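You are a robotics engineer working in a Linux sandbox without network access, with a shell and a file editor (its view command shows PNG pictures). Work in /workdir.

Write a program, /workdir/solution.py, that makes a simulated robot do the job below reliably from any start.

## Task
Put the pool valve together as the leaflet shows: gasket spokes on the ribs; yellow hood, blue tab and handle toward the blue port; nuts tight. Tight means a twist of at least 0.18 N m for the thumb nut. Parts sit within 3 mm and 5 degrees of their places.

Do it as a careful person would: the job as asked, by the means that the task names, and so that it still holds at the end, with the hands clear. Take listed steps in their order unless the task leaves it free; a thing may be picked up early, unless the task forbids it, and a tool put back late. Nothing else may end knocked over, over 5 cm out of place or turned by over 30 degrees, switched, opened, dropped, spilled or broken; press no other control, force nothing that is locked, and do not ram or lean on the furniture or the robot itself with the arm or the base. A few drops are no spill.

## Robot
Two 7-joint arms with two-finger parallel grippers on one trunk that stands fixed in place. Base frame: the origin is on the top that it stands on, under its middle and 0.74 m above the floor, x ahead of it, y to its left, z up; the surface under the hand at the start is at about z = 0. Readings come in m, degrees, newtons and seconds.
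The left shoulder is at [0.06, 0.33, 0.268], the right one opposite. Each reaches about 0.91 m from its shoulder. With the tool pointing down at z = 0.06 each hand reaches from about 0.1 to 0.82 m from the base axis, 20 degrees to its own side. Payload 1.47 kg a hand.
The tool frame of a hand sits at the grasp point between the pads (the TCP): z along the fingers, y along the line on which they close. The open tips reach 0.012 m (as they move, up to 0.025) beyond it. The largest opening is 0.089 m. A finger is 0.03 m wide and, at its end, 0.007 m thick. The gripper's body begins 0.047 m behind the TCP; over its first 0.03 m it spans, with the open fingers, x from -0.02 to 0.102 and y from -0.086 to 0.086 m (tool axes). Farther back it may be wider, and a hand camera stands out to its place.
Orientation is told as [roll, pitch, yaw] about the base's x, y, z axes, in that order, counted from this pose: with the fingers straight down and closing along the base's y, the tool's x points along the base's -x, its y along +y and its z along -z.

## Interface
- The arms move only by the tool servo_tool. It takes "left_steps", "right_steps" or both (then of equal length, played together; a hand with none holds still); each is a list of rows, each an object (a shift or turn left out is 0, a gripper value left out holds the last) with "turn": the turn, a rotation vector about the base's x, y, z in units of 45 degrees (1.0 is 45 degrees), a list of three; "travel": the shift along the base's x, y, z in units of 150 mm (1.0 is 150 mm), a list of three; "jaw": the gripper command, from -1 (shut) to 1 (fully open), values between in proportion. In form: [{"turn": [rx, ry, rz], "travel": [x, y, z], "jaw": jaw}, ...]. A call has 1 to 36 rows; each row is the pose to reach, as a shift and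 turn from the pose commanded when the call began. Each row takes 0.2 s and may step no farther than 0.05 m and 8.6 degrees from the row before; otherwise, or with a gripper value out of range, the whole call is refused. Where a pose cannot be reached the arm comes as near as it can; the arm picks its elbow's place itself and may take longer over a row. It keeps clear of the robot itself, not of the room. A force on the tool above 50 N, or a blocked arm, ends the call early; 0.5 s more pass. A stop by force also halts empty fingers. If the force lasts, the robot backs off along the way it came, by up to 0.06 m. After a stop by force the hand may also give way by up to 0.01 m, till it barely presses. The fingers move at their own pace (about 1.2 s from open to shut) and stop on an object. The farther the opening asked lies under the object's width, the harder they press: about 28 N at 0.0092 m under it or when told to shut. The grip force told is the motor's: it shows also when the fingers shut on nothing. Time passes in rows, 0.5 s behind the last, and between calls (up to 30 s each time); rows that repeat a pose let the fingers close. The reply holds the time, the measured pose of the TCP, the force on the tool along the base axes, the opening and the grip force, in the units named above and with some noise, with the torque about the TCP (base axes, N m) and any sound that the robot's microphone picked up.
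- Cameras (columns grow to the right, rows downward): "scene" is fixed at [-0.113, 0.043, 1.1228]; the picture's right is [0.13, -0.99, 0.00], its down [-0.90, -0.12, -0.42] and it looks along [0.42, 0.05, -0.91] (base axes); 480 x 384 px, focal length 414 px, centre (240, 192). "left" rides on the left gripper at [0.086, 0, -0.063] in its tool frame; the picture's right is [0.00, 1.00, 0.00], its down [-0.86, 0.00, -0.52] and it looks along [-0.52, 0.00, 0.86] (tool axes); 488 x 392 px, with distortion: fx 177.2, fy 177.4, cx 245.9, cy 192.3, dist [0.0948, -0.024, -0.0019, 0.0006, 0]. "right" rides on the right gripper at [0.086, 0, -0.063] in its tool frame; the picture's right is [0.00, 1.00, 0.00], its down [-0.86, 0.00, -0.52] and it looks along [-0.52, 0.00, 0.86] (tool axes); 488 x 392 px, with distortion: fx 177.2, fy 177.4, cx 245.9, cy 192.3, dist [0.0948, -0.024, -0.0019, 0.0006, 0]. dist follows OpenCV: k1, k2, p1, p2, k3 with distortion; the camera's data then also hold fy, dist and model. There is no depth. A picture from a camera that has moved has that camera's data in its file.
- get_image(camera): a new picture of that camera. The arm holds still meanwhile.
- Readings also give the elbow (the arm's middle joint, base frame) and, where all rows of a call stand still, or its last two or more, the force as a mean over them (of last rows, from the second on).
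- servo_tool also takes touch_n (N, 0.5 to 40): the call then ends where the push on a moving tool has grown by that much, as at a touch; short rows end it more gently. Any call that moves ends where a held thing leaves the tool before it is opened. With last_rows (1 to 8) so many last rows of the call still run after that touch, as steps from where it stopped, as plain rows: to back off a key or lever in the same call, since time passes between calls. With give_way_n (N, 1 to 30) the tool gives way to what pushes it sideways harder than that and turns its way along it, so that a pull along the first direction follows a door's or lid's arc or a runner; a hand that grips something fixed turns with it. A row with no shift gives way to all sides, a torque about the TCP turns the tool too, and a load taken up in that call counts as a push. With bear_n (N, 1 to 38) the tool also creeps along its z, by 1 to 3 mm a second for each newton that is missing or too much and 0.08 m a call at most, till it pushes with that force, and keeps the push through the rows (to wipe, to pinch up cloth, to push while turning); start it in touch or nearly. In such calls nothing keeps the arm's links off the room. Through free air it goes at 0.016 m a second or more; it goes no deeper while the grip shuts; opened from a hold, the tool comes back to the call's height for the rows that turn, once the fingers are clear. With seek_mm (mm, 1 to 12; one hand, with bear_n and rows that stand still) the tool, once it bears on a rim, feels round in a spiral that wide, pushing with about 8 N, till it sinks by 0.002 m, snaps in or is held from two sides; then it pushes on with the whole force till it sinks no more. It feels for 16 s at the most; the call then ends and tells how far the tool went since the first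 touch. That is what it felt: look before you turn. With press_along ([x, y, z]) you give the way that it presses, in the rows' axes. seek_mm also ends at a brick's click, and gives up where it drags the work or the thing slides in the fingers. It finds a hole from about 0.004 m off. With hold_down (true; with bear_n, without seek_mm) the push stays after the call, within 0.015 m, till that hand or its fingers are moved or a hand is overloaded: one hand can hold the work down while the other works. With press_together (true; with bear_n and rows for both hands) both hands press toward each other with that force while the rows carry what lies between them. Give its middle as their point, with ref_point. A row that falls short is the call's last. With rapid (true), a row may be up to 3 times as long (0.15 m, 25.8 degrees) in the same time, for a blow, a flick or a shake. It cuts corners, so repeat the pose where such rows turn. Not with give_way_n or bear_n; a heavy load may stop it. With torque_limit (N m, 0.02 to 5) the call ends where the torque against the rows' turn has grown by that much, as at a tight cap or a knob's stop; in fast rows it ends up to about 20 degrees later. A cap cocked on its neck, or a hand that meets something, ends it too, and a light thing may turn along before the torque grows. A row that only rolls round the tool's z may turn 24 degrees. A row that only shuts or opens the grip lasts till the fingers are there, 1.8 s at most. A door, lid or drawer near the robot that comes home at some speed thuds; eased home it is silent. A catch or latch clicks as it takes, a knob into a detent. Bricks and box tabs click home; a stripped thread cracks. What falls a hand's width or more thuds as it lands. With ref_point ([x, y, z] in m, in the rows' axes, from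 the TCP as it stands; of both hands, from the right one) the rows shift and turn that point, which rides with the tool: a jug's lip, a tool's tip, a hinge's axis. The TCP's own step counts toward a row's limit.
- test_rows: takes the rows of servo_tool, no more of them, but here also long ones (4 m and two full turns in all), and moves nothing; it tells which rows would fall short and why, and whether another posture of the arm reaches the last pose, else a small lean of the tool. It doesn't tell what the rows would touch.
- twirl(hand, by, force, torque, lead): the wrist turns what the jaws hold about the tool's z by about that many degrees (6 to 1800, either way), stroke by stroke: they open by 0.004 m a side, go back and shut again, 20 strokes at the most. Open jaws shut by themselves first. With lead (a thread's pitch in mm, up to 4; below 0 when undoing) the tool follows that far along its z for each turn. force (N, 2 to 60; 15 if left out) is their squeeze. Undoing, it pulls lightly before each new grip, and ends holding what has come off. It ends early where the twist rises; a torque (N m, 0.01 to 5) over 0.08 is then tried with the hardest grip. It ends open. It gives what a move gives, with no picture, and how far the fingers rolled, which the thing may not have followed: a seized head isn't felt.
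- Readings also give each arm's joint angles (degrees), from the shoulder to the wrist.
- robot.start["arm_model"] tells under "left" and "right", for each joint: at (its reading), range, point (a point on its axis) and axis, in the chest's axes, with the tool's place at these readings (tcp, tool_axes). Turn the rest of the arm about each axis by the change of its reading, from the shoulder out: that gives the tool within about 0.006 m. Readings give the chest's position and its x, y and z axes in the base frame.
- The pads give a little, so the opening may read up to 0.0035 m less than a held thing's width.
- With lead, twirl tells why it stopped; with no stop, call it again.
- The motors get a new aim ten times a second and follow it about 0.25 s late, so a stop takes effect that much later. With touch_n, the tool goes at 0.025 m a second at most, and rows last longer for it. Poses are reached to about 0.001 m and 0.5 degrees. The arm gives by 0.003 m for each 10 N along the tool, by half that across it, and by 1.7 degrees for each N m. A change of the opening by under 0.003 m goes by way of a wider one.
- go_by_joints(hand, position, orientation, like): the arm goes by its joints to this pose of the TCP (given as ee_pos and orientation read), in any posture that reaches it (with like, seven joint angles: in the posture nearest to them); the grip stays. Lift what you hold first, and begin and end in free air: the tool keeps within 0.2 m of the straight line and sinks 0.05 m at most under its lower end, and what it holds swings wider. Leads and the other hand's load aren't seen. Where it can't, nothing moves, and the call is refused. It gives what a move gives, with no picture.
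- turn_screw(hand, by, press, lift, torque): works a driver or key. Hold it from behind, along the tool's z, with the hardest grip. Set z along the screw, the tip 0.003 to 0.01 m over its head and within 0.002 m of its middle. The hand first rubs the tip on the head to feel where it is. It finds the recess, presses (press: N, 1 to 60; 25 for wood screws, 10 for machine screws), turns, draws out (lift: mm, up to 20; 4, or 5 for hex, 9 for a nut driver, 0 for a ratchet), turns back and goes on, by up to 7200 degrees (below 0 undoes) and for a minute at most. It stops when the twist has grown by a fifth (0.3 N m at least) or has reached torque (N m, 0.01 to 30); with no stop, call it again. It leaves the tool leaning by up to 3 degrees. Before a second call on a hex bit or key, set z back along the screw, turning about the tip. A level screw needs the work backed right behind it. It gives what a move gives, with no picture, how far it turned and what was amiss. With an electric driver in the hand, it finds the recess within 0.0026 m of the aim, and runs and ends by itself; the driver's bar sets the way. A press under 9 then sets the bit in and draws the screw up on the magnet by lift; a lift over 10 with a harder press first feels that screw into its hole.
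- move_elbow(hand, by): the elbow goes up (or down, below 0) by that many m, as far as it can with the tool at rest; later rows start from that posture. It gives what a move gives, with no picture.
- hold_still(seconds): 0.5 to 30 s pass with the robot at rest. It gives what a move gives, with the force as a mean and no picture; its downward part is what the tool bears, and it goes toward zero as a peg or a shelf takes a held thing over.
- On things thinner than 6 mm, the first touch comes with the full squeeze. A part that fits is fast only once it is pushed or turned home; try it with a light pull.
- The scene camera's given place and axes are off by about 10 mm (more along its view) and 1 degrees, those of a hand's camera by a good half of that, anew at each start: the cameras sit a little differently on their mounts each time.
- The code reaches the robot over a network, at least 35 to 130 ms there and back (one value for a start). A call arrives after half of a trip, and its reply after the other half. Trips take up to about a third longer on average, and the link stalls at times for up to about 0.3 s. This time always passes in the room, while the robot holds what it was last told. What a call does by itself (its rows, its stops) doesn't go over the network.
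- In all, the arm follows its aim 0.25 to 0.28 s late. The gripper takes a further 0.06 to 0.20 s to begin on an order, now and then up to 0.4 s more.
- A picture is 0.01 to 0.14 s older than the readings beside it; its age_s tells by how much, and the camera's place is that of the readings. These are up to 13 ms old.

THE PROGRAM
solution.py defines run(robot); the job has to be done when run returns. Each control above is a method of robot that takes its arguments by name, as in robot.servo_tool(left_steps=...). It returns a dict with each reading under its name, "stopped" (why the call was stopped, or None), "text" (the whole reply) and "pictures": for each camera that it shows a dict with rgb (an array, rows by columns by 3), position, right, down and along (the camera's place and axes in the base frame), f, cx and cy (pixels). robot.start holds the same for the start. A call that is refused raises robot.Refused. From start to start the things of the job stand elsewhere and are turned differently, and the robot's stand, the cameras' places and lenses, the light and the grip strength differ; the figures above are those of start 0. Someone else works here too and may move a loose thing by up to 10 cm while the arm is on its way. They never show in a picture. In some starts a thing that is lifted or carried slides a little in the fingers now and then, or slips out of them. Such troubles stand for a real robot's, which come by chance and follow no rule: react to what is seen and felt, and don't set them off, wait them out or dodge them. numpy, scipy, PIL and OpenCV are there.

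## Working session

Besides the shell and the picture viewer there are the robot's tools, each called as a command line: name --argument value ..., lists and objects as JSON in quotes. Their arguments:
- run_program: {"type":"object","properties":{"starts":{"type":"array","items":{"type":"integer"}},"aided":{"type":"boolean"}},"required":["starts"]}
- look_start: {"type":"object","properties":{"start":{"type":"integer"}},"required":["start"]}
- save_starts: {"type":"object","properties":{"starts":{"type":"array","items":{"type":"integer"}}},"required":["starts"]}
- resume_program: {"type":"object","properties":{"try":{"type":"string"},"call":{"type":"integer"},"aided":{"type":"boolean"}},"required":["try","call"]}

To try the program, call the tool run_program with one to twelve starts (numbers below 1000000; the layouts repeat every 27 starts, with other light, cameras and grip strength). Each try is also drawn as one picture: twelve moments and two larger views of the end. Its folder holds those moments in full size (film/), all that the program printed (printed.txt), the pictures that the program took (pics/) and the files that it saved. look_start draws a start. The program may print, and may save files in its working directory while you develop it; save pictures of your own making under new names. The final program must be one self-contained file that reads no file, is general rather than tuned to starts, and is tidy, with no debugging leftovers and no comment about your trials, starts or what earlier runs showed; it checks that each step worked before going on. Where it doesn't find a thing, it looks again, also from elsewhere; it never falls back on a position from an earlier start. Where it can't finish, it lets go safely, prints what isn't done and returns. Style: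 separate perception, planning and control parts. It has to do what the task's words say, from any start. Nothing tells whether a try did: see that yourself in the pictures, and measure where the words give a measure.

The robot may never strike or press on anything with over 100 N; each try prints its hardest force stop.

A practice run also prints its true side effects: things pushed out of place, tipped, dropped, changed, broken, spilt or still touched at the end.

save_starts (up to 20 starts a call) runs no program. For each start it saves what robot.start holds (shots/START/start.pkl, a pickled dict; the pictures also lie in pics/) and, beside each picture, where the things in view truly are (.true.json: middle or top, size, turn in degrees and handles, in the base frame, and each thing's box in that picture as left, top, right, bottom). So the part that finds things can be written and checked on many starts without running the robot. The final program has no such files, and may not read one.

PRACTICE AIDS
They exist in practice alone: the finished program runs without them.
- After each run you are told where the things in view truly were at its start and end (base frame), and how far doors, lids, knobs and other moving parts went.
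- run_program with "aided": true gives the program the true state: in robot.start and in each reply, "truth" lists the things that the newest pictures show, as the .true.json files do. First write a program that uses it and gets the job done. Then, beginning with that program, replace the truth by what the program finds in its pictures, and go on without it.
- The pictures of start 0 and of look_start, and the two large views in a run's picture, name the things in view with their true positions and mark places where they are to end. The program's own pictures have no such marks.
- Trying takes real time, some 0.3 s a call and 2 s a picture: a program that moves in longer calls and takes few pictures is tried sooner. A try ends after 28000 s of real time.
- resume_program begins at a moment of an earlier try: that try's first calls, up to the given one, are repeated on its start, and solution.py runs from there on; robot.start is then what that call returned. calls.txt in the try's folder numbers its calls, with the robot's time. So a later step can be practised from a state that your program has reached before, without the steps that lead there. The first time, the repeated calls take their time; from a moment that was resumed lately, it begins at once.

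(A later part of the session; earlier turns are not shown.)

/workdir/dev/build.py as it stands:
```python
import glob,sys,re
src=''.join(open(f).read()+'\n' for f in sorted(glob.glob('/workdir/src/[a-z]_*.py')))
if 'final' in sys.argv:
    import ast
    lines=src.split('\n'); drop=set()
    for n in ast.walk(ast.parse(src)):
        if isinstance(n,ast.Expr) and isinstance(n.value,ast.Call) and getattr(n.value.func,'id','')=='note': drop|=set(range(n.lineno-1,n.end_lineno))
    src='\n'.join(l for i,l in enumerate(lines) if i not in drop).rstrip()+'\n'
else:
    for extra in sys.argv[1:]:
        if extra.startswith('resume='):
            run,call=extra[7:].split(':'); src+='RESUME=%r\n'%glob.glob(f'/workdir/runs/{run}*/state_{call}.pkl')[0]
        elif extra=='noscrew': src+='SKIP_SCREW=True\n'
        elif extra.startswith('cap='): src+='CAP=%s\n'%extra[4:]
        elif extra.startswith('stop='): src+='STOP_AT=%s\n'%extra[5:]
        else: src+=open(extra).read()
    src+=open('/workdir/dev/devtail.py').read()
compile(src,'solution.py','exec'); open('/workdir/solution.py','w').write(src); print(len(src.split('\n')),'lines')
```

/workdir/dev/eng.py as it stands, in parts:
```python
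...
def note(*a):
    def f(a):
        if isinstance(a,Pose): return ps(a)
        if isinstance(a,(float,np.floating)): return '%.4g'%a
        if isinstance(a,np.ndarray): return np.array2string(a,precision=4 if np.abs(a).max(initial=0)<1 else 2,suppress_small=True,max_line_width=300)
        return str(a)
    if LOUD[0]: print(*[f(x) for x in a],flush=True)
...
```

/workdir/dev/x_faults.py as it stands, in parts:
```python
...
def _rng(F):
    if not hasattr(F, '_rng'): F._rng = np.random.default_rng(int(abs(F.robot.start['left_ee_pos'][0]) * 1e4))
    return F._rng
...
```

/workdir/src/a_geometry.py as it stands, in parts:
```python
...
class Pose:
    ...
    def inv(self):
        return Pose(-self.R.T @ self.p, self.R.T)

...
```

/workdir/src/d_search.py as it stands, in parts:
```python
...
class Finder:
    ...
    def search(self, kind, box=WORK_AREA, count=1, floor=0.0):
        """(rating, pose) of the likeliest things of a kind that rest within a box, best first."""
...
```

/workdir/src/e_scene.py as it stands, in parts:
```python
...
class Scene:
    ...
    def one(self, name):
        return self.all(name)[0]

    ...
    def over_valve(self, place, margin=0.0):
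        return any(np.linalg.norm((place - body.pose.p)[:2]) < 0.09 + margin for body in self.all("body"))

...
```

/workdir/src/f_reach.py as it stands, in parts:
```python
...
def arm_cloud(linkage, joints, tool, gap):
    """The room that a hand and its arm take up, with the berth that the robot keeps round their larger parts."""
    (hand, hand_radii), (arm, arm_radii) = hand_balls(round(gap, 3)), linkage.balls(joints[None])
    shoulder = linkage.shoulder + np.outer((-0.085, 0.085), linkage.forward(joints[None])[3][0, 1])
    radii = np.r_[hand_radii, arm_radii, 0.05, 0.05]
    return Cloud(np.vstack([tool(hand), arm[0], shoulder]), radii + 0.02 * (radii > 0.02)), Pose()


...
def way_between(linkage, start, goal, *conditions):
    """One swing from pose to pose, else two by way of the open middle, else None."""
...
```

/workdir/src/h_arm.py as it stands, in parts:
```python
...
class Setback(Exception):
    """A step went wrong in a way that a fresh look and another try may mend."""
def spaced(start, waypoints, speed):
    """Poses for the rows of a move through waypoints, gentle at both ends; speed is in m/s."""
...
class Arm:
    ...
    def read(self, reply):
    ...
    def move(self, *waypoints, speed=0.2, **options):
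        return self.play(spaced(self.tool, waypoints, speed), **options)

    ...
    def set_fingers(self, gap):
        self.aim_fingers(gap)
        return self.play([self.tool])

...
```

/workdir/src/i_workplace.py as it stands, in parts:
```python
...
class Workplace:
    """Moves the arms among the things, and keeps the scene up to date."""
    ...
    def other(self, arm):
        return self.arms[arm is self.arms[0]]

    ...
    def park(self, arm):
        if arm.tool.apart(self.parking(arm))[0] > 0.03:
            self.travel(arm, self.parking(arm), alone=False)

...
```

View /workdir/runs/032_start128/film.png

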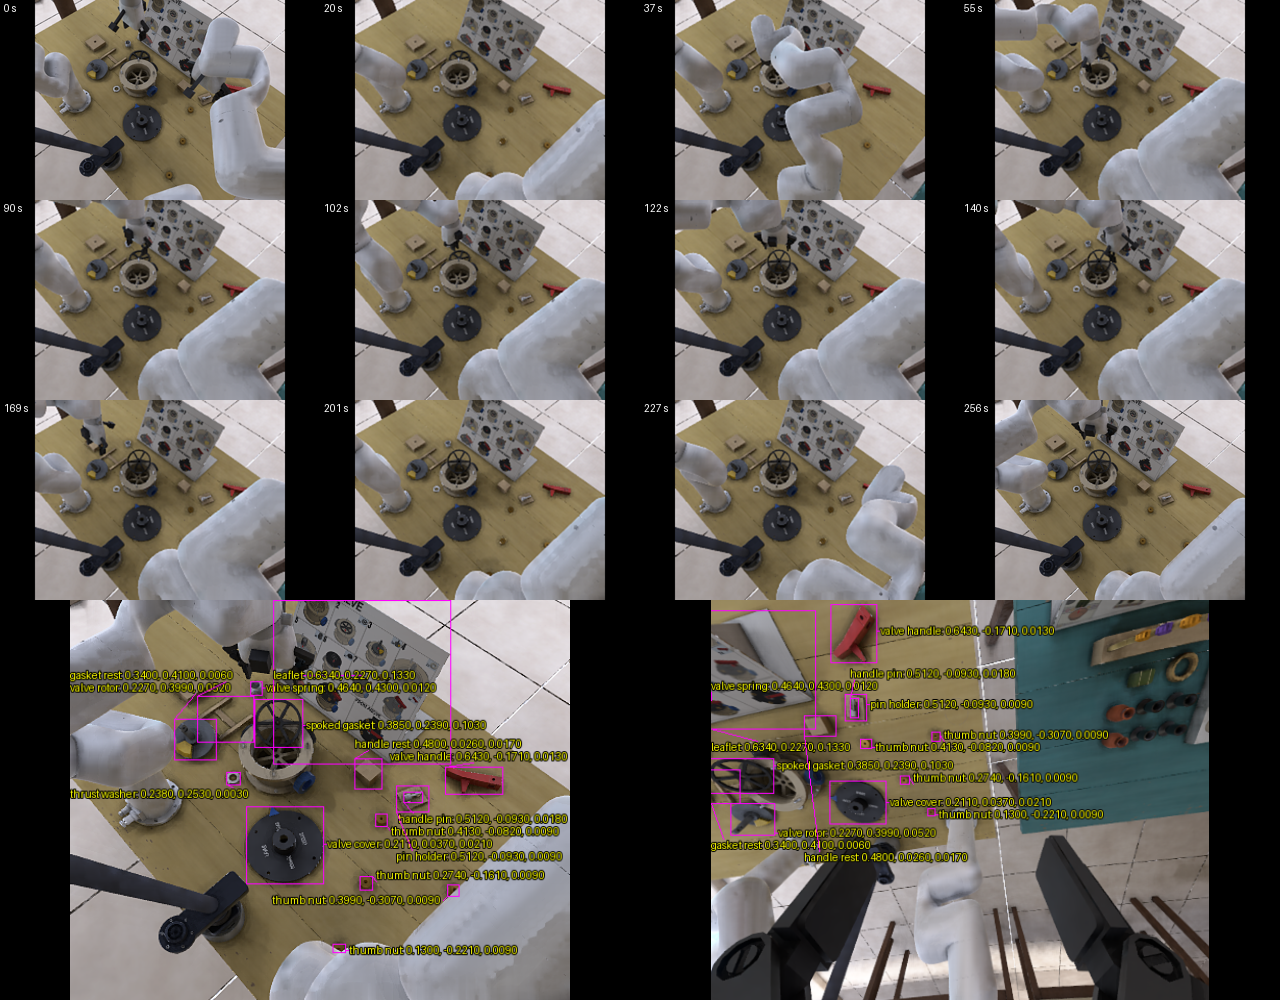

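```bash
cd /workdir && cat src/d_search.py src/c_view.py
```

```text
# ======================================================================================
# Perception: finding things by their colours
# ======================================================================================

PROBES = np.array([polar(np.sqrt((i + 0.5) / 500), 137.508 * i) for i in range(500)])
NO_SHIFT = np.zeros((1, 3))
ON_TABLE = stiffness((15, 15, 4, 5, 5, 25))
SETTLED = stiffness((8, 8, 0.7, 1, 1, 12))
MAP_STEP = 0.004
PALE = ("white", "grey", "steel", "beige")
CONFUSED_WITH = {"steel": (*PALE, "black"), "chrome": (*PALE, "black"), "shiny": PALE, "white": PALE}


def shade(kind, height):
    """The colour that tells a thing from its ground; up on the black cover only the pin's shine does."""
    return kind.colour if kind.name != "pin" else "shiny" if height > 0.085 else "chrome"


def square(centre, half):
    return np.array([np.subtract(centre[:2], half), np.add(centre[:2], 1.001 * half)])


def table_map(views, colour, box, height, screens, wary=False):
    """How much each place at this height shows the colour in the views, and the places."""
    grid = table_grid(box, MAP_STEP, height)
    coarse = grid[1::3, 1::3]
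    points = coarse.reshape(-1, 3)
    total, weights = np.zeros(grid.shape[:2]), np.full(grid.shape[:2], 1e-3)
    for view in views:
        seen = view.sees(points, screens, wary) / np.linalg.norm(points - view.eye.p, axis=1) ** 3
        weight = cv2.erode(cv2.resize(seen.reshape(coarse.shape[:2]), grid.shape[1::-1],
                                      interpolation=cv2.INTER_NEAREST), np.ones((3, 3)))
        total, weights = total + weight * sample(view.likeness(colour), view.project(grid)), weights + weight
    return total / weights, grid


def distance_map(marked):
    return (cv2.distanceTransform(1 - marked.astype(np.uint8), cv2.DIST_L2, 3) * MAP_STEP).astype(np.float32)


class Table:
    """The outline of the table top, the wooden rests that stand on it, and where it is bare."""

    def __init__(self, views, screens):
        shown, grid = table_map(views, "table", WORK_AREA, 0.0, screens)
        patches = cv2.connectedComponents(cv2.erode((shown > 0.6).astype(np.uint8), np.ones((3, 3))))[1]
        sizes = np.bincount(patches.ravel())
        top = grid[(patches > 0) & (sizes[patches] > 500)][:, :2]
        self.sides, self.span = ConvexHull(top).equations, (top[:, 1].min(), top[:, 1].max())
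        wood = cv2.morphologyEx((table_map(views, "wood", WORK_AREA, 0.012, screens)[0] > 0.45).astype(np.uint8),
                                cv2.MORPH_OPEN, np.ones((2, 2)))
        self.rest_distances = distance_map(wood)
        self.clutter_distances = distance_map(wood | (cv2.medianBlur(shown.astype(np.float32), 5) < 0.6))

    def inside(self, points):
        """How far within the table's edge the points lie."""
        return -(points[..., :2] @ self.sides[:, :2].T + self.sides[:, 2]).max(-1)

    def from_rests(self, points):
        return sample(self.rest_distances, (points[..., 1::-1] - WORK_AREA[0, ::-1]) / MAP_STEP)

    def from_clutter(self, points):
        return sample(self.clutter_distances, (points[..., 1::-1] - WORK_AREA[0, ::-1]) / MAP_STEP)


class Finder:
    """Looks for things in some views, among the (shape, pose) screens that are known already."""

    def __init__(self, views, screens, table):
        self.views, self.screens, self.table = views, screens, table

    def nearest(self, shape, place, count):
        """A finder with only the views that show most of a place, from nearest."""
        points = place + 0.7 * shape.radius * np.c_[PROBES[::25], np.zeros(20)] + (0, 0, 0.01)
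        merits = [view.sees(points, self.screens).mean() ** 2 / np.linalg.norm(view.eye.p - place) for view in self.views]
        return Finder([self.views[i] for i in np.argsort(merits)[::-1][:count]], self.screens, self.table)

    def blobs(self, kind, box, floor):
        """Places where the kind's colour stands out in a patch of about its size, plainest first."""
        size = min(kind.shape.radius, 0.12) / MAP_STEP
        height = floor + min(kind.resting_poses[0](kind.shape.middle)[2], 0.03 if kind.shape.radius > 0.03 else 0.01)
        screens = [(shape, at) for shape, at in self.screens if kind.colour != "white" or shape not in (GASKET, COVER)]
        shown, grid = table_map(self.views, shade(kind, height), box, height, screens, wary=not floor)
        shown *= self.table.inside(grid) > 0.03
        relief = cv2.GaussianBlur(shown, (0, 0), 0.4 * size) - 0.9 * cv2.GaussianBlur(shown, (0, 0), 1.0 * size)
        peaks = np.argwhere((relief == maximum_filter(relief, int(size) + 1)) & (relief > 0.03))
        return [grid[tuple(at)] * (1, 1, 0) for at in sorted(peaks, key=lambda at: -relief[tuple(at)])]

    def colour_match(self, kind, pose, view, shifts):
        """Per shift of a thing how well its area agrees with its colour's, and how much of it is in sight."""
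        shape, eye, centre = kind.shape, view.eye.p, pose(kind.shape.middle)
        across = unit(np.cross(centre - eye, (0.31, 0.53, 0.19)))
        probes = centre + 1.25 * shape.radius * PROBES @ [across, unit(np.cross(centre - eye, across))]
        rays = probes - eye
        reach, solid = shape.cast(pose.inv(eye), rays @ pose.R)
        ground = eye + eye[2] / np.maximum(-rays[:, 2:], 1e-3) * rays
        points = np.where(solid[:, None] < 0, ground, eye + np.minimum(reach, 9)[:, None] * rays)
        seen = view.sees(points, self.screens) & ((self.table.inside(ground) > 0) | (solid >= 0) & (not shape.small))
        colours = np.array([s.colour for s in shape.solids] + ["none"])[solid]
        own = colours == kind.colour
        pixels, moves = view.project(probes), view.project(centre + shifts) - view.project(centre)

        def shown(group):
            likeness = view.likeness(shade(kind, centre[2]))
            return sample(likeness, pixels[seen & group] + moves[:, None]).sum(1), (seen & group).sum()

        (inside, area), (outside, around) = shown(own), shown(solid < 0)
        match = inside / (area + 0.5 * outside + 1) * (1 - outside / (around + 10))
        return match, area / max(own.sum(), 1)

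    def mark_match(self, kind, pose, shifts=NO_SHIFT):
        """Per shift how much of a thing's mark shows its colour; a mark that no view shows counts a quarter."""
        corners = next(solid.corners for solid in kind.shape.solids if solid.colour == kind.mark)
        found, count = 0.25, 1.0
        for view in self.views:
            eye = pose.inv(view.eye.p)
            rays = (2 * corners + corners.mean(0)) / 3 - eye
            reach, solid = kind.shape.cast(eye, rays)
            on_mark = np.array([s.colour == kind.mark for s in kind.shape.solids] + [False])[solid]
            points = pose(eye + reach[on_mark, None] * rays[on_mark])
            points = points[view.sees(points, self.screens)]
            found = found + 8 * sample(view.likeness(kind.mark), view.project(points + shifts[:, None])).sum(1) / len(rays)
            count += 8 * len(points) / len(rays)
        return found / count

    def agreement(self, kind, pose, shifts=NO_SHIFT):
        """The colour match over all views; what none of them shows well counts for little."""
        matches, shares = zip(*[self.colour_match(kind, pose, view, shifts) for view in self.views])
        match = np.square(shares) @ matches / max(np.square(shares).sum(), 0.25)
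        return match * (0.5 + 0.5 * ramp(self.mark_match(kind, pose, shifts), 0, 0.7)) if kind.mark else match

    def best_shift(self, kind, pose, reach):
        shifts = table_grid(square((0, 0), reach), reach / 4).reshape(-1, 3)
        match = self.agreement(kind, pose, shifts)
        return match.max(), pose.shifted(shifts[match.argmax()])

    def sight(self, kind, pose, firmness=ON_TABLE, spreads=QUICK):
        """Fits a thing near a pose; gives a rating, 0 to about 1, of whether it is truly there, and the pose."""
        pose, support = fit(kind.shape, pose, self.views, firmness, self.screens, spreads)
        return self.agreement(kind, pose)[0] * np.sqrt(0.2 + 1.6 * support), pose

    def standing_out(self, kind, pose):
        """The share of a thing that its best view shows against a ground that is not of like colour."""
        alike = CONFUSED_WITH.get(shade(kind, pose(kind.shape.middle)[2]), ())
        confusing = np.array([False] + [shape.solids[0].colour in alike for shape, _ in self.screens])
        shares = []
        for eye in (view.eye.p for view in self.views if alike):
            rays = pose(kind.shape.inner[::5]) - eye
            reaches = [shape.cast(at.inv(eye), rays @ at.R, -2 * MM - 0.03 * shape.radius)[0] for shape, at in self.screens]
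            shares.append(1 - confusing[np.argmin([np.full(len(rays), 9.0)] + reaches, axis=0)].mean())
        return max(shares, default=1.0)

    def credit(self, kind, rating, pose, floor):
        """A sighting with its rating lowered unless the thing has room, rests on something and stands out.

        Up on the valve, plain edges make up for a ground of like colour.
        """
        inner = pose(kind.shape.inner)
        if any((shape.distance(at.inv(inner)) < -1.5 * MM).mean() > 0.08 for shape, at in self.screens):
            return 0.0, pose
        by_edges = ramp(rating, 0.62, 0.85) if floor > RESTS_TOP else 0.0
        factor = 0.35 + 0.65 * max(ramp(self.standing_out(kind, pose), 0.1, 0.6), by_edges)
        if kind.shape.small:
            lowest = pose(kind.shape.corners)[:, 2].min() - floor
            afloat = min(abs(lowest - support) for support in ([0] if floor else kind.supports))
            factor *= (1 - 0.3 * ramp(afloat, 2 * MM, 6 * MM)) * ramp(lowest, -0.015, -0.004)
        if kind.name in ("nut", "spring"):
            factor *= 1 if pose.tilt < 30 else 0.85 if pose.tilt < 70 else 0.99 if kind.name == "nut" else 0.95
        return rating * factor, pose

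    def floor_under(self, place, below):
        """The height of what a small thing at this place would rest on, if that is lower than `below`."""
        eye, rays = place * (1, 1, 0) + 3 * Z, np.c_[0.012 * PROBES[::20], np.full(25, -3.0)]
        tops = np.array([3 * (1 - shape.cast(at.inv(eye), rays @ at.R)[0]) for shape, at in self.screens if not shape.small])
        return np.max(tops, where=tops < below, initial=0.0)

    def guesses(self, kind, place, floor, reach, count):
        """For each way of resting about a place so many (pose, floor) that cover the thing's colour best."""
        floors, poses = {floor}, kind.resting_poses
        if kind.shape.small:
            floors = {self.floor_under(place, floor + RESTS_TOP)} | (floors if floor < RESTS_TOP else set())
            poses = [pose.shifted(pose(kind.shape.inner).mean(0) * (-0.6, -0.6, 0)) for pose in poses]
        tried = sorted(((*self.best_shift(kind, pose.shifted(place + floor * Z), reach), floor)
                        for floor in floors for pose in poses), key=by_score, reverse=True)
        stances = {}
        for match, pose, floor in tried:
            stance = np.r_[pose.R[:, 2], pose.p[2] / 0.03, pose.R[:, 0] * (kind.period == 360 and not kind.mark) / 5]
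            alike = stances.setdefault((round(pose.tilt), floor), [])
            if match > max(0.15, 0.7 * tried[0][0]) and len(alike) < count and not any(np.allclose(stance, s, atol=0.1) for s in alike):
                alike.append(stance)
                yield pose, floor

    def examine(self, kind, place, floor=0.0, tries=4):
        """The best sighting of a thing that rests about a place, at this height or on something low there."""
        shape, best = kind.shape, (0.0, Pose(place), floor)
        reach, near = min(0.45 * shape.radius, 0.1), self.nearest(shape, place, 3)
        for pose, floor in self.nearest(shape, place, 1).guesses(kind, place, floor, reach, tries):
            turns = (0,) if shape.small else np.array([0, -1, 1]) * kind.yaw_step / 3
            pose = pose if shape.small else near.best_shift(kind, pose, reach)[1]
            _, pose = max((near.best_shift(kind, pose.turned(rotation(Z, turn), pose(shape.middle)), reach / 3)
                           for turn in turns), key=by_score)
            if kind.mark:
                pose = max((pose @ upright(0, 0, 0, turn) for turn in range(0, 360, 10)),
                           key=lambda turned: self.mark_match(kind, turned).max())
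            sighting = near.sight(kind, pose, SETTLED if shape.small else ON_TABLE)
            best = max(best, (*near.credit(kind, *sighting, floor), floor), key=by_score)
        rating, pose, floor = best
        if not rating:
            return rating, pose
        again, freed = near.credit(kind, *near.sight(kind, pose, spreads=QUICK if shape.small else THOROUGH), floor)
        return max((rating, pose), (again * (0.9 if shape.small else 1), freed), key=by_score)

    def follow(self, kind, pose):
        """The best sighting of a thing last seen at a pose, which may have been misjudged or moved."""
        place = pose(kind.shape.middle) * (1, 1, 0)
        lowest = pose(kind.shape.corners)[:, 2].min()
        floor = self.floor_under(place, max(lowest, 0.002) + 0.006)
        rating, pose = self.credit(kind, *self.sight(kind, self.best_shift(kind, pose, 0.008)[1], spreads=THOROUGH), floor)
        sightings = [(rating * (0.88 if kind.shape.small else 1), pose)]
        if kind.shape.small or kind.name == "handle" or rating < kind.sure + 0.15:
            sightings.append(self.examine(kind, place, floor * (lowest > RESTS_TOP), 15 if kind.name == "nut" else 4))
        if max(sightings, key=by_score)[0] < kind.sure:
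            sightings += self.search(kind, square(place, 0.13))
        return max(sightings, key=by_score)

    def search(self, kind, box=WORK_AREA, count=1, floor=0.0):
        """(rating, pose) of the likeliest things of a kind that rest within a box, best first."""
        sightings = []
        for place in self.blobs(kind, box, floor)[:count + 5]:
            if sum(rating > kind.sure for rating, _ in sightings) < count:
                sightings.append(self.examine(kind, place, floor))
        distinct = []
        for rating, pose in sorted(sightings, key=by_score, reverse=True):
            middle = pose(kind.shape.middle)
            if all(np.linalg.norm(middle - other(kind.shape.middle)) > kind.shape.radius for _, other in distinct):
                distinct.append((rating, pose))
        return distinct

# ======================================================================================
# Perception: pictures, and fitting shapes to them
# ======================================================================================

WORK_AREA = np.array([(0.0, -0.84), (0.74, 0.84)])
QUICK, THOROUGH = (2.5, 1.5, 0.8), (5, 3.5, 2.5, 2, 1.5, 1, 0.8)
FROM_AFAR = (18, 14, 12, 10, 8, 6, 5, 4, 3, 3, 2, 2, 1.2, 1.2, 0.8, 0.7)


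def table_grid(box, step, height=0.0):
    xs, ys = (np.arange(low, high, step) for low, high in box.T)
    return np.stack(np.broadcast_arrays(xs[:, None], ys, height), -1)


def sample(image, pixels):
    """Bilinear samples of an image at an array of pixels."""
    flat, width = pixels.reshape(-1, 2), 1024
    padded = np.zeros(((len(flat) // width + 1) * width, 2), np.float32)
    padded[:len(flat)] = flat
    values = cv2.remap(image, padded.reshape(-1, width, 2), None, cv2.INTER_LINEAR, borderMode=cv2.BORDER_REPLICATE)
    return values.reshape(-1, *image.shape[2:])[:len(flat)].reshape(*pixels.shape[:-1], *image.shape[2:])


def ramp(values, low, high):
    return np.clip((values - low) / (high - low), 0, 1)


class Camera:
    """A hand camera: its true place on the tool, and the tint in which it shows the table."""

    def __init__(self):
        self.mount, self.table_tint = CAMERA, None

    def learn_tint(self, views):
        tints = []
        for view in views:
            points = table_grid(WORK_AREA, 0.02).reshape(-1, 3)
            tints.append(sample(view.tints(), view.project(points[view.sees(points)])))
        tints = np.vstack(tints)
        warm = tints[:, 1] < np.percentile(tints[:, 1], 25) + 0.1
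        self.table_tint = np.median(tints[warm], axis=0)

    def find_mount(self, views):
        """Places the camera to a few mm by the dark outline of the open fingers."""
        shape, eye = fingers(round(views[0].gap, 3)), CAMERA.p
        points, tangents = shape.outline(eye)
        out = unit(np.cross(tangents, points - eye))
        ahead, behind = (np.isfinite(shape.cast(eye, points + s * MM * out - eye)[0]) for s in (1, -1))
        rim = (ahead != behind) & (points[:, 2] > -0.02)
        points, out = points[rim], np.where(ahead[rim, None], -out[rim], out[rim])
        light = np.log(np.max([view.image.mean(2) for view in views], axis=0) + 10)
        best = np.zeros(3)
        for spans, steps, width in (((16, 16, 42), (2, 2, 3), 2.0), ((3, 3, 5), (0.5, 0.5, 1), 0.8)):
            axes = [np.arange(-span, span + 0.01, step) * MM for span, step in zip(spans, steps)]
            shifts = best + np.stack(np.meshgrid(*axes), -1).reshape(-1, 3)
            smooth = cv2.GaussianBlur(light, (0, 0), width)
            outside, inside = (sample(smooth, views[0].project(
                CAMERA.inv(points + s * width * MM * out) - shifts[:, None], Pose())) for s in (1, -1))
            best = shifts[(np.clip(outside - inside, -0.5, 0.5).mean(1) - 0.3 * inside.std(1)).argmax()]
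        self.mount = CAMERA @ Pose(best)


class View:
    """One picture of a hand camera, with the pose and opening of that hand."""

    def __init__(self, picture, camera, tool, gap):
        self.image = np.asarray(picture["rgb"], np.float32)
        self.focal = np.array([picture["f"], picture.get("fy", picture["f"])])
        self.centre = np.array([picture["cx"], picture["cy"]]) - 0.5
        self.lens = picture.get("dist", [0.0] * 5)
        self.size = np.array(self.image.shape[1::-1])
        self.camera, self.tool, self.gap, self.masks = camera, tool, gap, {}

    @property
    def eye(self):
        return self.tool @ self.camera.mount

    def project(self, points, eye=None):
        """Pixels of base-frame points; those out of the lens's field land far outside."""
        eye = eye or self.eye
        local = (points - eye.p) @ eye.R
        depth = np.maximum(local[..., 2], 1e-4)
        x, y = local[..., 0] / depth, local[..., 1] / depth
        r2 = np.minimum(x * x + y * y, 3.5)
        k1, k2, p1, p2, k3 = self.lens
        radial = 1 + r2 * (k1 + r2 * (k2 + r2 * k3))
        bent = np.stack([x * radial + 2 * p1 * x * y + p2 * (r2 + 2 * x * x),
                         y * radial + 2 * p2 * x * y + p1 * (r2 + 2 * y * y)], -1)
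        return np.where((r2 < 3.5)[..., None], bent * self.focal + self.centre, -1e3)

    def sees(self, points, screens=(), wary=False):
        """Which points lie in the picture and behind neither the own gripper nor a (shape, pose) screen.

        A wary look takes the screens to be a little larger than they are.
        """
        pixels, eye = self.project(points), self.eye.p
        seen = ((pixels > 2) & (pixels < self.size - 3)).all(-1)
        rays = points - eye
        gripper = fingers(round(self.gap, 3)), self.tool, (1.7 if wary else 0.7) * MM
        grown = [(shape, pose, 2 * MM + 0.04 * shape.radius if wary else -0.2 * MM) for shape, pose in screens]
        for shape, pose, margin in [gripper] + grown:
            centre = pose(shape.middle) - eye
            along = np.clip(rays @ centre / (rays * rays).sum(1), 0, 1)
            near = seen & (np.linalg.norm(along[:, None] * rays - centre, axis=1) < shape.radius + margin)
            if near.any():
                seen[near] = shape.cast(pose.inv(eye), rays[near] @ pose.R, -margin)[0] > 0.995
        return seen

    def tints(self):
        """Per pixel the logarithms of red over green, of blue over red, and of green."""
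        red, green, blue = cv2.split(np.log(cv2.GaussianBlur(self.image, (0, 0), 0.5) + 4))
        return cv2.merge([red - green, blue - red, green])

    def likeness(self, colour):
        """Per pixel, from 0 to 1, how much it looks like that colour next to the table's."""
        if colour not in self.masks:
            redness, coolness, light = cv2.split(self.tints() - self.camera.table_tint)
            hue = cv2.GaussianBlur(redness + 0.2 * coolness, (0, 0), 1.0)
            red, blue = ramp(redness, 0.35, 0.55), ramp(coolness, 0.85, 1.15)
            neutral, gold = ramp(coolness, 0.22, 0.42) * (1 - blue), ramp(coolness, -0.12, -0.3) * (1 - red)
            glare = ramp(light - cv2.blur(light, (61, 61)), 0.22, 0.35) * ramp(light, 0.1, 0.25) * ramp(coolness, 0.4, 0.25)
            self.masks[colour] = {
                "red": red, "blue": blue, "grey": neutral, "steel": neutral, "brass": np.maximum(gold, glare), "yellow": gold,
                "chrome": np.maximum(neutral, cv2.dilate(neutral, np.ones((3, 3))) * ramp(coolness, 0.02, 0.2)),
                "shiny": neutral * ramp(light, -0.85, -0.5), "white": neutral * ramp(light, -0.6, -0.15),
                "black": ramp(coolness, 0.12, 0.32) * (1 - blue) * ramp(light, -0.1, -0.5),
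                "beige": ramp(coolness + 2 * hue, 0.1, 0.2) * ramp(coolness, 0.46, 0.36),
                "wood": ramp(hue, 0.015, 0.035) * ramp(coolness, 0.03, 0.08) * ramp(coolness, 0.36, 0.28),
                "table": ramp(np.abs(coolness), 0.24, 0.16) * ramp(hue, 0.08, 0.05)}[colour].astype(np.float32)
        return self.masks[colour]


class Trace:
    """The edges of a shape that one view should show, and the contrast found across them."""

    STEP = 0.5

    def __init__(self, shape, pose, view, screens, reach):
        self.view, eye = view, pose.inv(view.eye.p)
        points, tangents = shape.outline(eye)
        keep = np.flatnonzero(view.sees(pose(points), screens))
        keep = keep[shape.cast(eye, points[keep] - eye, 0.15 * MM)[0] > 0.99]
        pixels = view.project(pose(points[keep]))
        along = view.project(pose(points[keep] + MM * tangents[keep])) - pixels
        distinct = np.linalg.norm(along, axis=1) > 0.1
        self.points, self.pixels, along = points[keep[distinct]], pixels[distinct], unit(along[distinct])
        self.normals = along @ [[0, 1], [-1, 0]]
        steps = np.arange(-reach - 1, reach + 1.01, self.STEP)
        across = self.pixels[:, None] + steps[:, None] * self.normals[:, None]
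        profile = sum(sample(view.image, across + s * along[:, None]) for s in (-1, 0, 1)) / 3
        change = np.linalg.norm(profile[:, 2:] - profile[:, :-2], axis=2)
        self.contrast = change / np.sqrt(profile.sum((1, 2))[:, None] / (3 * len(steps)) + 30)
        self.offsets = steps[1:-1]

    def errors(self, pose, eye=None):
        """How far the shape's edges at this pose lie from where the trace was laid."""
        return ((self.view.project(pose(self.points), eye) - self.pixels) * self.normals).sum(1)

    def match(self, expected, spread):
        """Per point how far the strongest near edge lies from the expected place, and its weight."""
        left, middle, right = self.contrast[:, :-2], self.contrast[:, 1:-1], self.contrast[:, 2:]
        apart = (self.offsets[1:-1] - expected[:, None]) / spread
        merit = np.where((middle >= left) & (middle > right), np.sqrt(middle) * np.exp(-0.5 * apart ** 2), 0)
        rows, best = np.arange(len(merit)), merit.argmax(1)
        a, b, c = left[rows, best], middle[rows, best], right[rows, best]
        found = self.offsets[1:-1][best] + self.STEP * np.clip(0.5 * (c - a) / (2 * b - a - c + 1e-9), -1, 1)
        miss = found - expected
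        return miss, (merit[rows, best] > 0) * b ** 2 / (b ** 2 + 0.64) / (1 + (2 * miss / spread) ** 2)


def slopes(function, step=1e-5):
    """A function's value at six zeros, and its derivatives there."""
    value = function(np.zeros(6))
    return value, np.stack([(function(step * e) - value) / step for e in np.eye(6)], 1)


def stiffness(slack, axes=np.eye(3)):
    """How firmly a guess is held that may be off by `slack` (three mm, three degrees) in these axes."""
    turn = np.kron(np.eye(2), axes)
    return turn @ np.diag(1 / (np.multiply(slack, [MM] * 3 + [np.radians(1)] * 3)) ** 2) @ turn.T


def fit(shape, guess, views, firmness, screens=(), spreads=QUICK, cameras=()):
    """The pose near `guess` at which the shape's edges match the views, and the share of edges found.

    The mounts of the given cameras are corrected along with it.
    """
    pose, mounts, support = guess, [camera.mount for camera in cameras], 0.0
    for spread in spreads:
        traces = [Trace(shape, pose, view, screens, np.ceil(2.5 * spread)) for view in views]
        for _ in range(2):
            normal = block_diag(firmness, *[stiffness((2, 2, 3, 1, 1, 1), CAMERA.R)] * len(cameras))
            pairs = [(pose, guess)] + [(camera.mount, mount) for camera, mount in zip(cameras, mounts)]
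            pull = normal @ np.hstack([np.r_[b.p - a.p, np.radians(turn_between(a.R, b.R))] for a, b in pairs])
            weights = []
            for trace in traces:
                view = trace.view
                expected, by_pose = slopes(lambda s: trace.errors(pose.nudged(s)))
                jacobian = np.hstack([by_pose] + [
                    slopes(lambda s: trace.errors(pose, view.tool @ camera.mount.nudged(s)))[1]
                    if camera is view.camera else 0 * by_pose for camera in cameras])
                miss, weight = trace.match(expected, spread)
                weights.append(weight)
                weighted = jacobian.T * weight / (0.3 * spread) ** 2 / np.sqrt(1 + len(miss) / 10)
                normal, pull = normal + weighted @ jacobian, pull + weighted @ miss
            step = np.linalg.solve(normal, pull).reshape(-1, 6)
            pose, support = pose.nudged(step[0]), np.hstack(weights).sum() / (len(np.hstack(weights)) + 10)
            for camera, correction in zip(cameras, step[1:]):
                camera.mount = camera.mount.nudged(correction)
    return pose, support
```

```bash
cd /workdir && cat dev/x_faults.py; cat > dev/t89.py <<'E'
import glob,re
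rows=[]
for f in sorted(glob.glob('/workdir/runs/0[23][0-9]_start*/notes.txt')):
    L=open(f).read().split('\n'); last=None
    for i,l in enumerate(L):
        if ' clasp ' in l: last=float(l.split()[0])
        m=re.search(r'SETBACK the (\w+) slipped',l)
        if m and last:
            nxt=next((x for x in L[i:] if ' find ' in x),'')
            print(f.split('/')[3],m[1],'%.1f s'%(float(l.split()[0])-last),re.sub(r' +',' ',nxt)[:150])
E
python3 dev/t89.py
```

```text
# ---- practice: provoke awkward states by the program's own actions ----
_carry_on, _square = Fitter.carry_on, Fitter.square_up
def _rng(F):
    if not hasattr(F, '_rng'): F._rng = np.random.default_rng(int(abs(F.robot.start['left_ee_pos'][0]) * 1e4))
    return F._rng
def _carry(F, arm, seat):
    thing, done = arm.held, vars(F).setdefault('_done', set())
    index = F.seats.index(seat)
    if index in (6, 10) and index not in done and thing.kind is seat.kind:
        F.lift(arm, seat)
        centre, rng, pl = F.seats[4].pose.p * (1, 1, 0), _rng(F), F.place.planner(arm, thing)
        goals = []
        for _ in range(300):
            R = rotation(Z, rng.uniform(0, 360)) @ (ON_SIDE if index == 10 else rotation(Z, rng.uniform(0, 360)).T @ rotation(X, 0))
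            if index == 6: R = rotation(rotation(Z, rng.uniform(0, 360)) @ X, 42) @ R
            R = R @ rotation(Z, rng.uniform(0, 360))
            goal = resting(thing.kind.shape, R).shifted(centre + (*polar(rng.uniform(0.043, 0.06), rng.uniform(0, 360)), 0.102))
            if clearances(goal(thing.kind.shape.corners)[None], 0.0, pl.obstacles)[0] > 0.001: goals.append(goal)
        costs = pl.costs([g @ arm.grip.tool for g in goals], arm.grip.opening, HOVER * Z)
        if np.isfinite(costs.min()):
            done.add(index)
            goal = goals[int(np.flatnonzero(costs < costs.min() + 1)[0])]
            note('FAULT drop', thing.kind.name, goal)
            F.place.travel(arm, goal.shifted(0.07 * Z) @ arm.grip.tool)
            arm.move(goal @ arm.grip.tool, touch_n=3); arm.let_go(); F.withdraw(arm, 0.2)
            thing.astray = True
            raise Setback('let go on purpose')
    _carry_on(F, arm, seat)
Fitter.carry_on = _carry
def _square_up(F, rotor):
    if not hasattr(F, '_turned'):
        F._turned = True; grips = on_stem_flat()
        cost, arm, grip = min(((c + np.linalg.norm(rotor.middle - a.tool.p), a, g) for a in F.arms for c, g in zip(F.place.planner(a, rotor).pick_costs(rotor, grips), grips)), key=by_score)
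        square = rotor.pose @ grip.tool; turn = _rng(F).choice([-65, -45, -25, 20, 42, 55])
        F.straddle(arm, rotor, square, grip.opening); arm.set_fingers(0.0); arm.move(square.turned(rotation(Z, turn)), torque_limit=0.8)
        note('FAULT turned', turn, arm.tool, arm.gap, arm.torque, arm.stopped); arm.set_fingers(grip.opening); F.withdraw(arm, 0.195); arm.look()
    _square(F, rotor)
Fitter.square_up = _square_up
020_start15 pin 9.1 s  598.7 find pin [0.3062 0.0977 0.1389] 0.6446 (274.2 67.2 99.2 y54.3 t98.8) | err [-1.6 -0.3 -3. ] true y-122 t90
022_start17 handle 2.1 s  810.4 find handle [0.5591 0.05 0.071 ] 0.865 (562.3 2.0 12.2 y93.6 t89.9) | err [-0.5 -0.1 0.1] true y94 t90
026_start46 nut 1.6 s  337.9 find nut [0.1577 0.0726 0.0654] 0.6204 (167.9 74.4 12.5 y106.1 t91.3) | err [ 0. -0.2 0.3] true y106 t90
026_start46 nut 1.6 s  612.4 find nut [ 0.4341 -0.2919 0.0664] 0.6055 (426.4 -301.4 12.6 y-59.2 t89.8) | err [1.1 0.2 0.6] true y-57 t90
028_start63 gasket 4.1 s  128.8 find gasket [0.3185 0.1259 0.1438] 0.8664 (416.0 250.6 1.1 y50.8 t0.2) | err [-0. -0.4 1.1] true y171 t0
028_start68 pin 69.6 s 1071.4 find pin [0.3312 0.1985 0.1439] 0.3351 (276.6 176.9 101.4 y-140.0 t91.8) | err [-22.4 16.9 0.2] true y64 t90
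028_start70 handle 5.5 s 1444.4 find handle [ 0.4562 -0.0192 0.3053] 0.9387 (509.7 -97.6 12.8 y48.7 t90.6) | err [ 0.2 -0.3 0.3] true y49 t90
028_start76 rotor 1.6 s  164.4 find rotor [0.4637 0.5288 0.1146] 0.9408 (464.1 550.3 15.7 y155.4 t16.0) | err [-0.3 -0.5 -0.8] true y156 t16
028_start76 nut 1.6 s  483.9 find nut [ 0.1931 -0.2309 0.0672] 0.6284 (199.0 -234.3 5.4 y-135.6 t48.8) | err [-0.5 -0.7 -0. ] true y29 t47
028_start77 nut 5.1 s  540.9 find nut [ 0.4172 -0.019 0.1675] 0.6077 (438.7 -195.0 0.1 y-0.1 t0.1) | err [-0.3 -1. -0.4] true y66 t0
028_start78 nut 1.5 s  461.0 find nut [ 0.2401 -0.2824 0.067 ] 0.7152 (241.9 -291.3 11.9 y18.1 t89.9) | err [-0.5 0.6 -0.1] true y-164 t90
028_start78 nut 3.7 s  495.6 find nut [ 0.2493 -0.3223 0.2074] 0.6329 (217.4 -284.4 -0.3 y0.7 t0.3) | err [-1.5 1.6 -3.8] true y-143 t90
028_start78 nut 5.1 s  662.0 find nut [0.3844 0.0324 0.2062] 0.6605 (446.0 -137.8 0.1 y0.4 t0.5) | err [-1. 0.2 -0.4] true y-149 t0
029_start85 rotor 3.5 s  167.9 find rotor [0.3776 0.3601 0.1914] 0.8918 (396.7 404.3 15.8 y169.4 t15.9) | err [-0.2 -0.7 -0.6] true y169 t16
029_start85 nut 4.0 s  611.2 find nut [0.3165 0.0216 0.1289] 0.7347 (328.2 -162.7 0.6 y0.4 t0.3) | err [1.2 1.3 0.1] true y-49 t0
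029_start92 nut 1.6 s  343.4 find nut [ 0.2988 -0.4525 0.0665] 0.6889 (278.9 -485.9 16.7 y5.1 t179.2) | err [-0.1 0.3 -0.8] true y-100 t180
029_start92 nut 10.5 s  448.5 find nut [ 0.2966 -0.1507 0.1687] 0.66 (446.6 3.5 12.5 y72.0 t89.8) | err [-3.3 0.8 0.5] true y-124 t90
030_start103 nut 4.4 s  649.0 find nut [0.4583 0.0675 0.1664] 0.2564 (489.8 -47.0 12.9 y142.7 t89.3) | err [102. -87.3 -88. ] true y-92 t0
030_start103 handle 2.0 s 1129.1 find handle [0.4803 0.0076 0.0703] 0.8848 (504.0 -32.9 12.5 y116.4 t89.4) | err [-1. -0.2 -0.5] true y117 t90
030_start107 spring 3.6 s  252.5 find spring [0.3763 0.3937 0.1913] 0.8356 (321.4 425.1 -0.7 y1.5 t1.8) | err [-0.2 0.2 -0.7] true y50 t0
031_start119 cover 2.3 s  279.2 find cover [ 0.0742 -0.486 0.08 ] 1.034 (84.6 -487.9 -0.1 y171.2 t0.2) | err [-0.5 0.3 -0.9] true y170 t0
031_start120 nut 4.0 s  592.0 find nut [ 0.3851 -0.1821 0.1664] 0.2871 (512.1 -161.9 12.4 y-80.2 t90.3) | err [180.8 278.7 3.4] true y123 t180
031_start120 pin 10.9 s 1102.9 find pin [0.306 0.0994 0.1395] 0.6929 (295.0 129.1 100.4 y158.3 t90.0) | err [-0.1 0.3 -0.6] true y158 t90
031_start120 pin 1.2 s 1154.1 find pin [0.2977 0.1372 0.1158] 0.1158 (312.4 14.7 75.5 y-138.7 t90.4) | err [ 4.3 -117.4 -25.5] true y156 t90
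031_start133 nut 1.7 s  313.2 find nut [ 0.1584 -0.3739 0.0664] 0.6802 (160.6 -384.2 12.5 y9.4 t90.2) | err [-0. -0.5 0.5] true y-173 t90
031_start133 nut 5.0 s  461.7 find nut [ 0.3532 -0.2351 0.2074] 0.7989 (291.0 -381.0 0.8 y-3.2 t0.5) | err [ 1. -0.1 0.3] true y82 t0
031_start133 nut 1.6 s  494.2 find nut [ 0.2891 -0.3808 0.0665] 0.7371 (291.6 -372.8 0.1 y6.4 t0.4) | err [-0.3 0.2 -0.4] true y94 t0
032_start126 nut 3.7 s  357.5 find nut [0.42 0.0169 0.166 ] 0.6429 (521.8 -75.4 -0.1 y-0.4 t0.6) | err [ 0.8 -1.4 -2.6] true y-158 t47
032_start128 gasket 5.3 s  122.8 find gasket [0.3607 0.2158 0.1427] 0.0307 (394.1 252.1 98.2 y43.8 t1.9) | err [ 9. 13. -0.8] true y-168 t30
032_start130 washer 1.5 s  220.0 find washer [0.4674 0.1338 0.0052] 0.6616 (458.2 139.3 1.0 y-0.8 t0.4) | err [0.2 0.3 1. ] true y-74 t0
032_start130 nut 1.5 s  634.5 find nut [ 0.5252 -0.2323 0.0662] 0.7861 (523.9 -231.6 0.1 y0.8 t0.7) | err [ 0. 0.4 -0.4] true y-100 t0
032_start130 nut 1.6 s  783.5 find nut [ 0.3777 -0.2566 0.0661] 0.7709 (377.1 -255.7 -0.2 y-0.4 t0.5) | err [ 0.1 0.2 -0.8] true y97 t0
032_start132 nut 4.2 s  671.9 find nut [ 0.3851 -0.0907 0.1473] 0.8001 (418.3 -273.1 0.7 y-7.3 t0.5) | err [0.3 0.8 0.2] true y-139 t0
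032_start136 washer 4.3 s  209.5 find washer [0.4236 0.2721 0.1837] 0.6999 (354.1 439.6 1.2 y5.6 t0.8) | err [ 0.1 -1.4 1.2] true y-32 t0
032_start137 washer 3.7 s  209.5 find washer [0.4797 0.1596 0.2019] 0.8818 (520.6 241.5 0.6 y8.2 t0.8) | err [-0.4 -0.5 0.6] true y118 t0
```

```bash
cd /workdir && cat > dev/x_drop.py <<'E'

# ---- practice: let parts fall near the valve, to exercise the recovery ----
_travel = Workplace.travel
def _travel_dropping(W, arm, goal, alone=True):
    if not hasattr(W, '_rng'):
        W._rng = np.random.default_rng(int(abs(W.robot.start['left_ee_pos'][0]) * 1e4) + int(abs(W.robot.start['right_ee_pos'][1]) * 1e4) + SALT)
        W._todo = list(W._rng.choice(DROPS, min(len(DROPS), COUNT), replace=False)); note('FAULT plan', W._todo)
    thing = arm.held
    if thing and thing.kind.name in W._todo and W.scene.over_valve(goal.p, 0.02) and not W.scene.over_valve(thing.middle):
        W._todo.remove(thing.kind.name)
        W.park(W.other(arm)); other = W.other(arm)
        obstacles = W.obstacles(arm, thing) + [arm_cloud(other.linkage, other.joints, other.tool, other.gap)]
        way = way_between(arm.linkage, arm.tool, goal, arm.gap, arm.grip.tool.inv(thing.kind.shape.corners), obstacles)
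        centre, far = W.scene.one('body').pose.p, W._rng.uniform(*RADII) + 0.5 * thing.kind.shape.radius
        if way:
            fine = spaced(arm.tool, way, 0.03)
            k = next((i for i, t in enumerate(fine) if np.linalg.norm(((t @ arm.grip.tool.inv)(thing.kind.shape.middle) - centre)[:2]) < far), len(fine) - 1)
            arm.move(*fine[:k + 1][::-3][::-1], speed=0.24)
            note('FAULT drop', thing.kind.name, thing.pose, far)
            arm.held, thing.astray = None, True
            arm.set_fingers(arm.gap + 0.012)
            raise Setback('let go on purpose')
    _travel(W, arm, goal, alone)
Workplace.travel = _travel_dropping
E
cat > /tmp/cfg.py <<'E'
DROPS=['gasket','rotor','cover']; COUNT=1; RADII=(0.0,0.09); SALT=0
E
python3 dev/build.py cap=330 stop=5 /tmp/cfg.py dev/x_drop.py
```

```text
2375 lines
```

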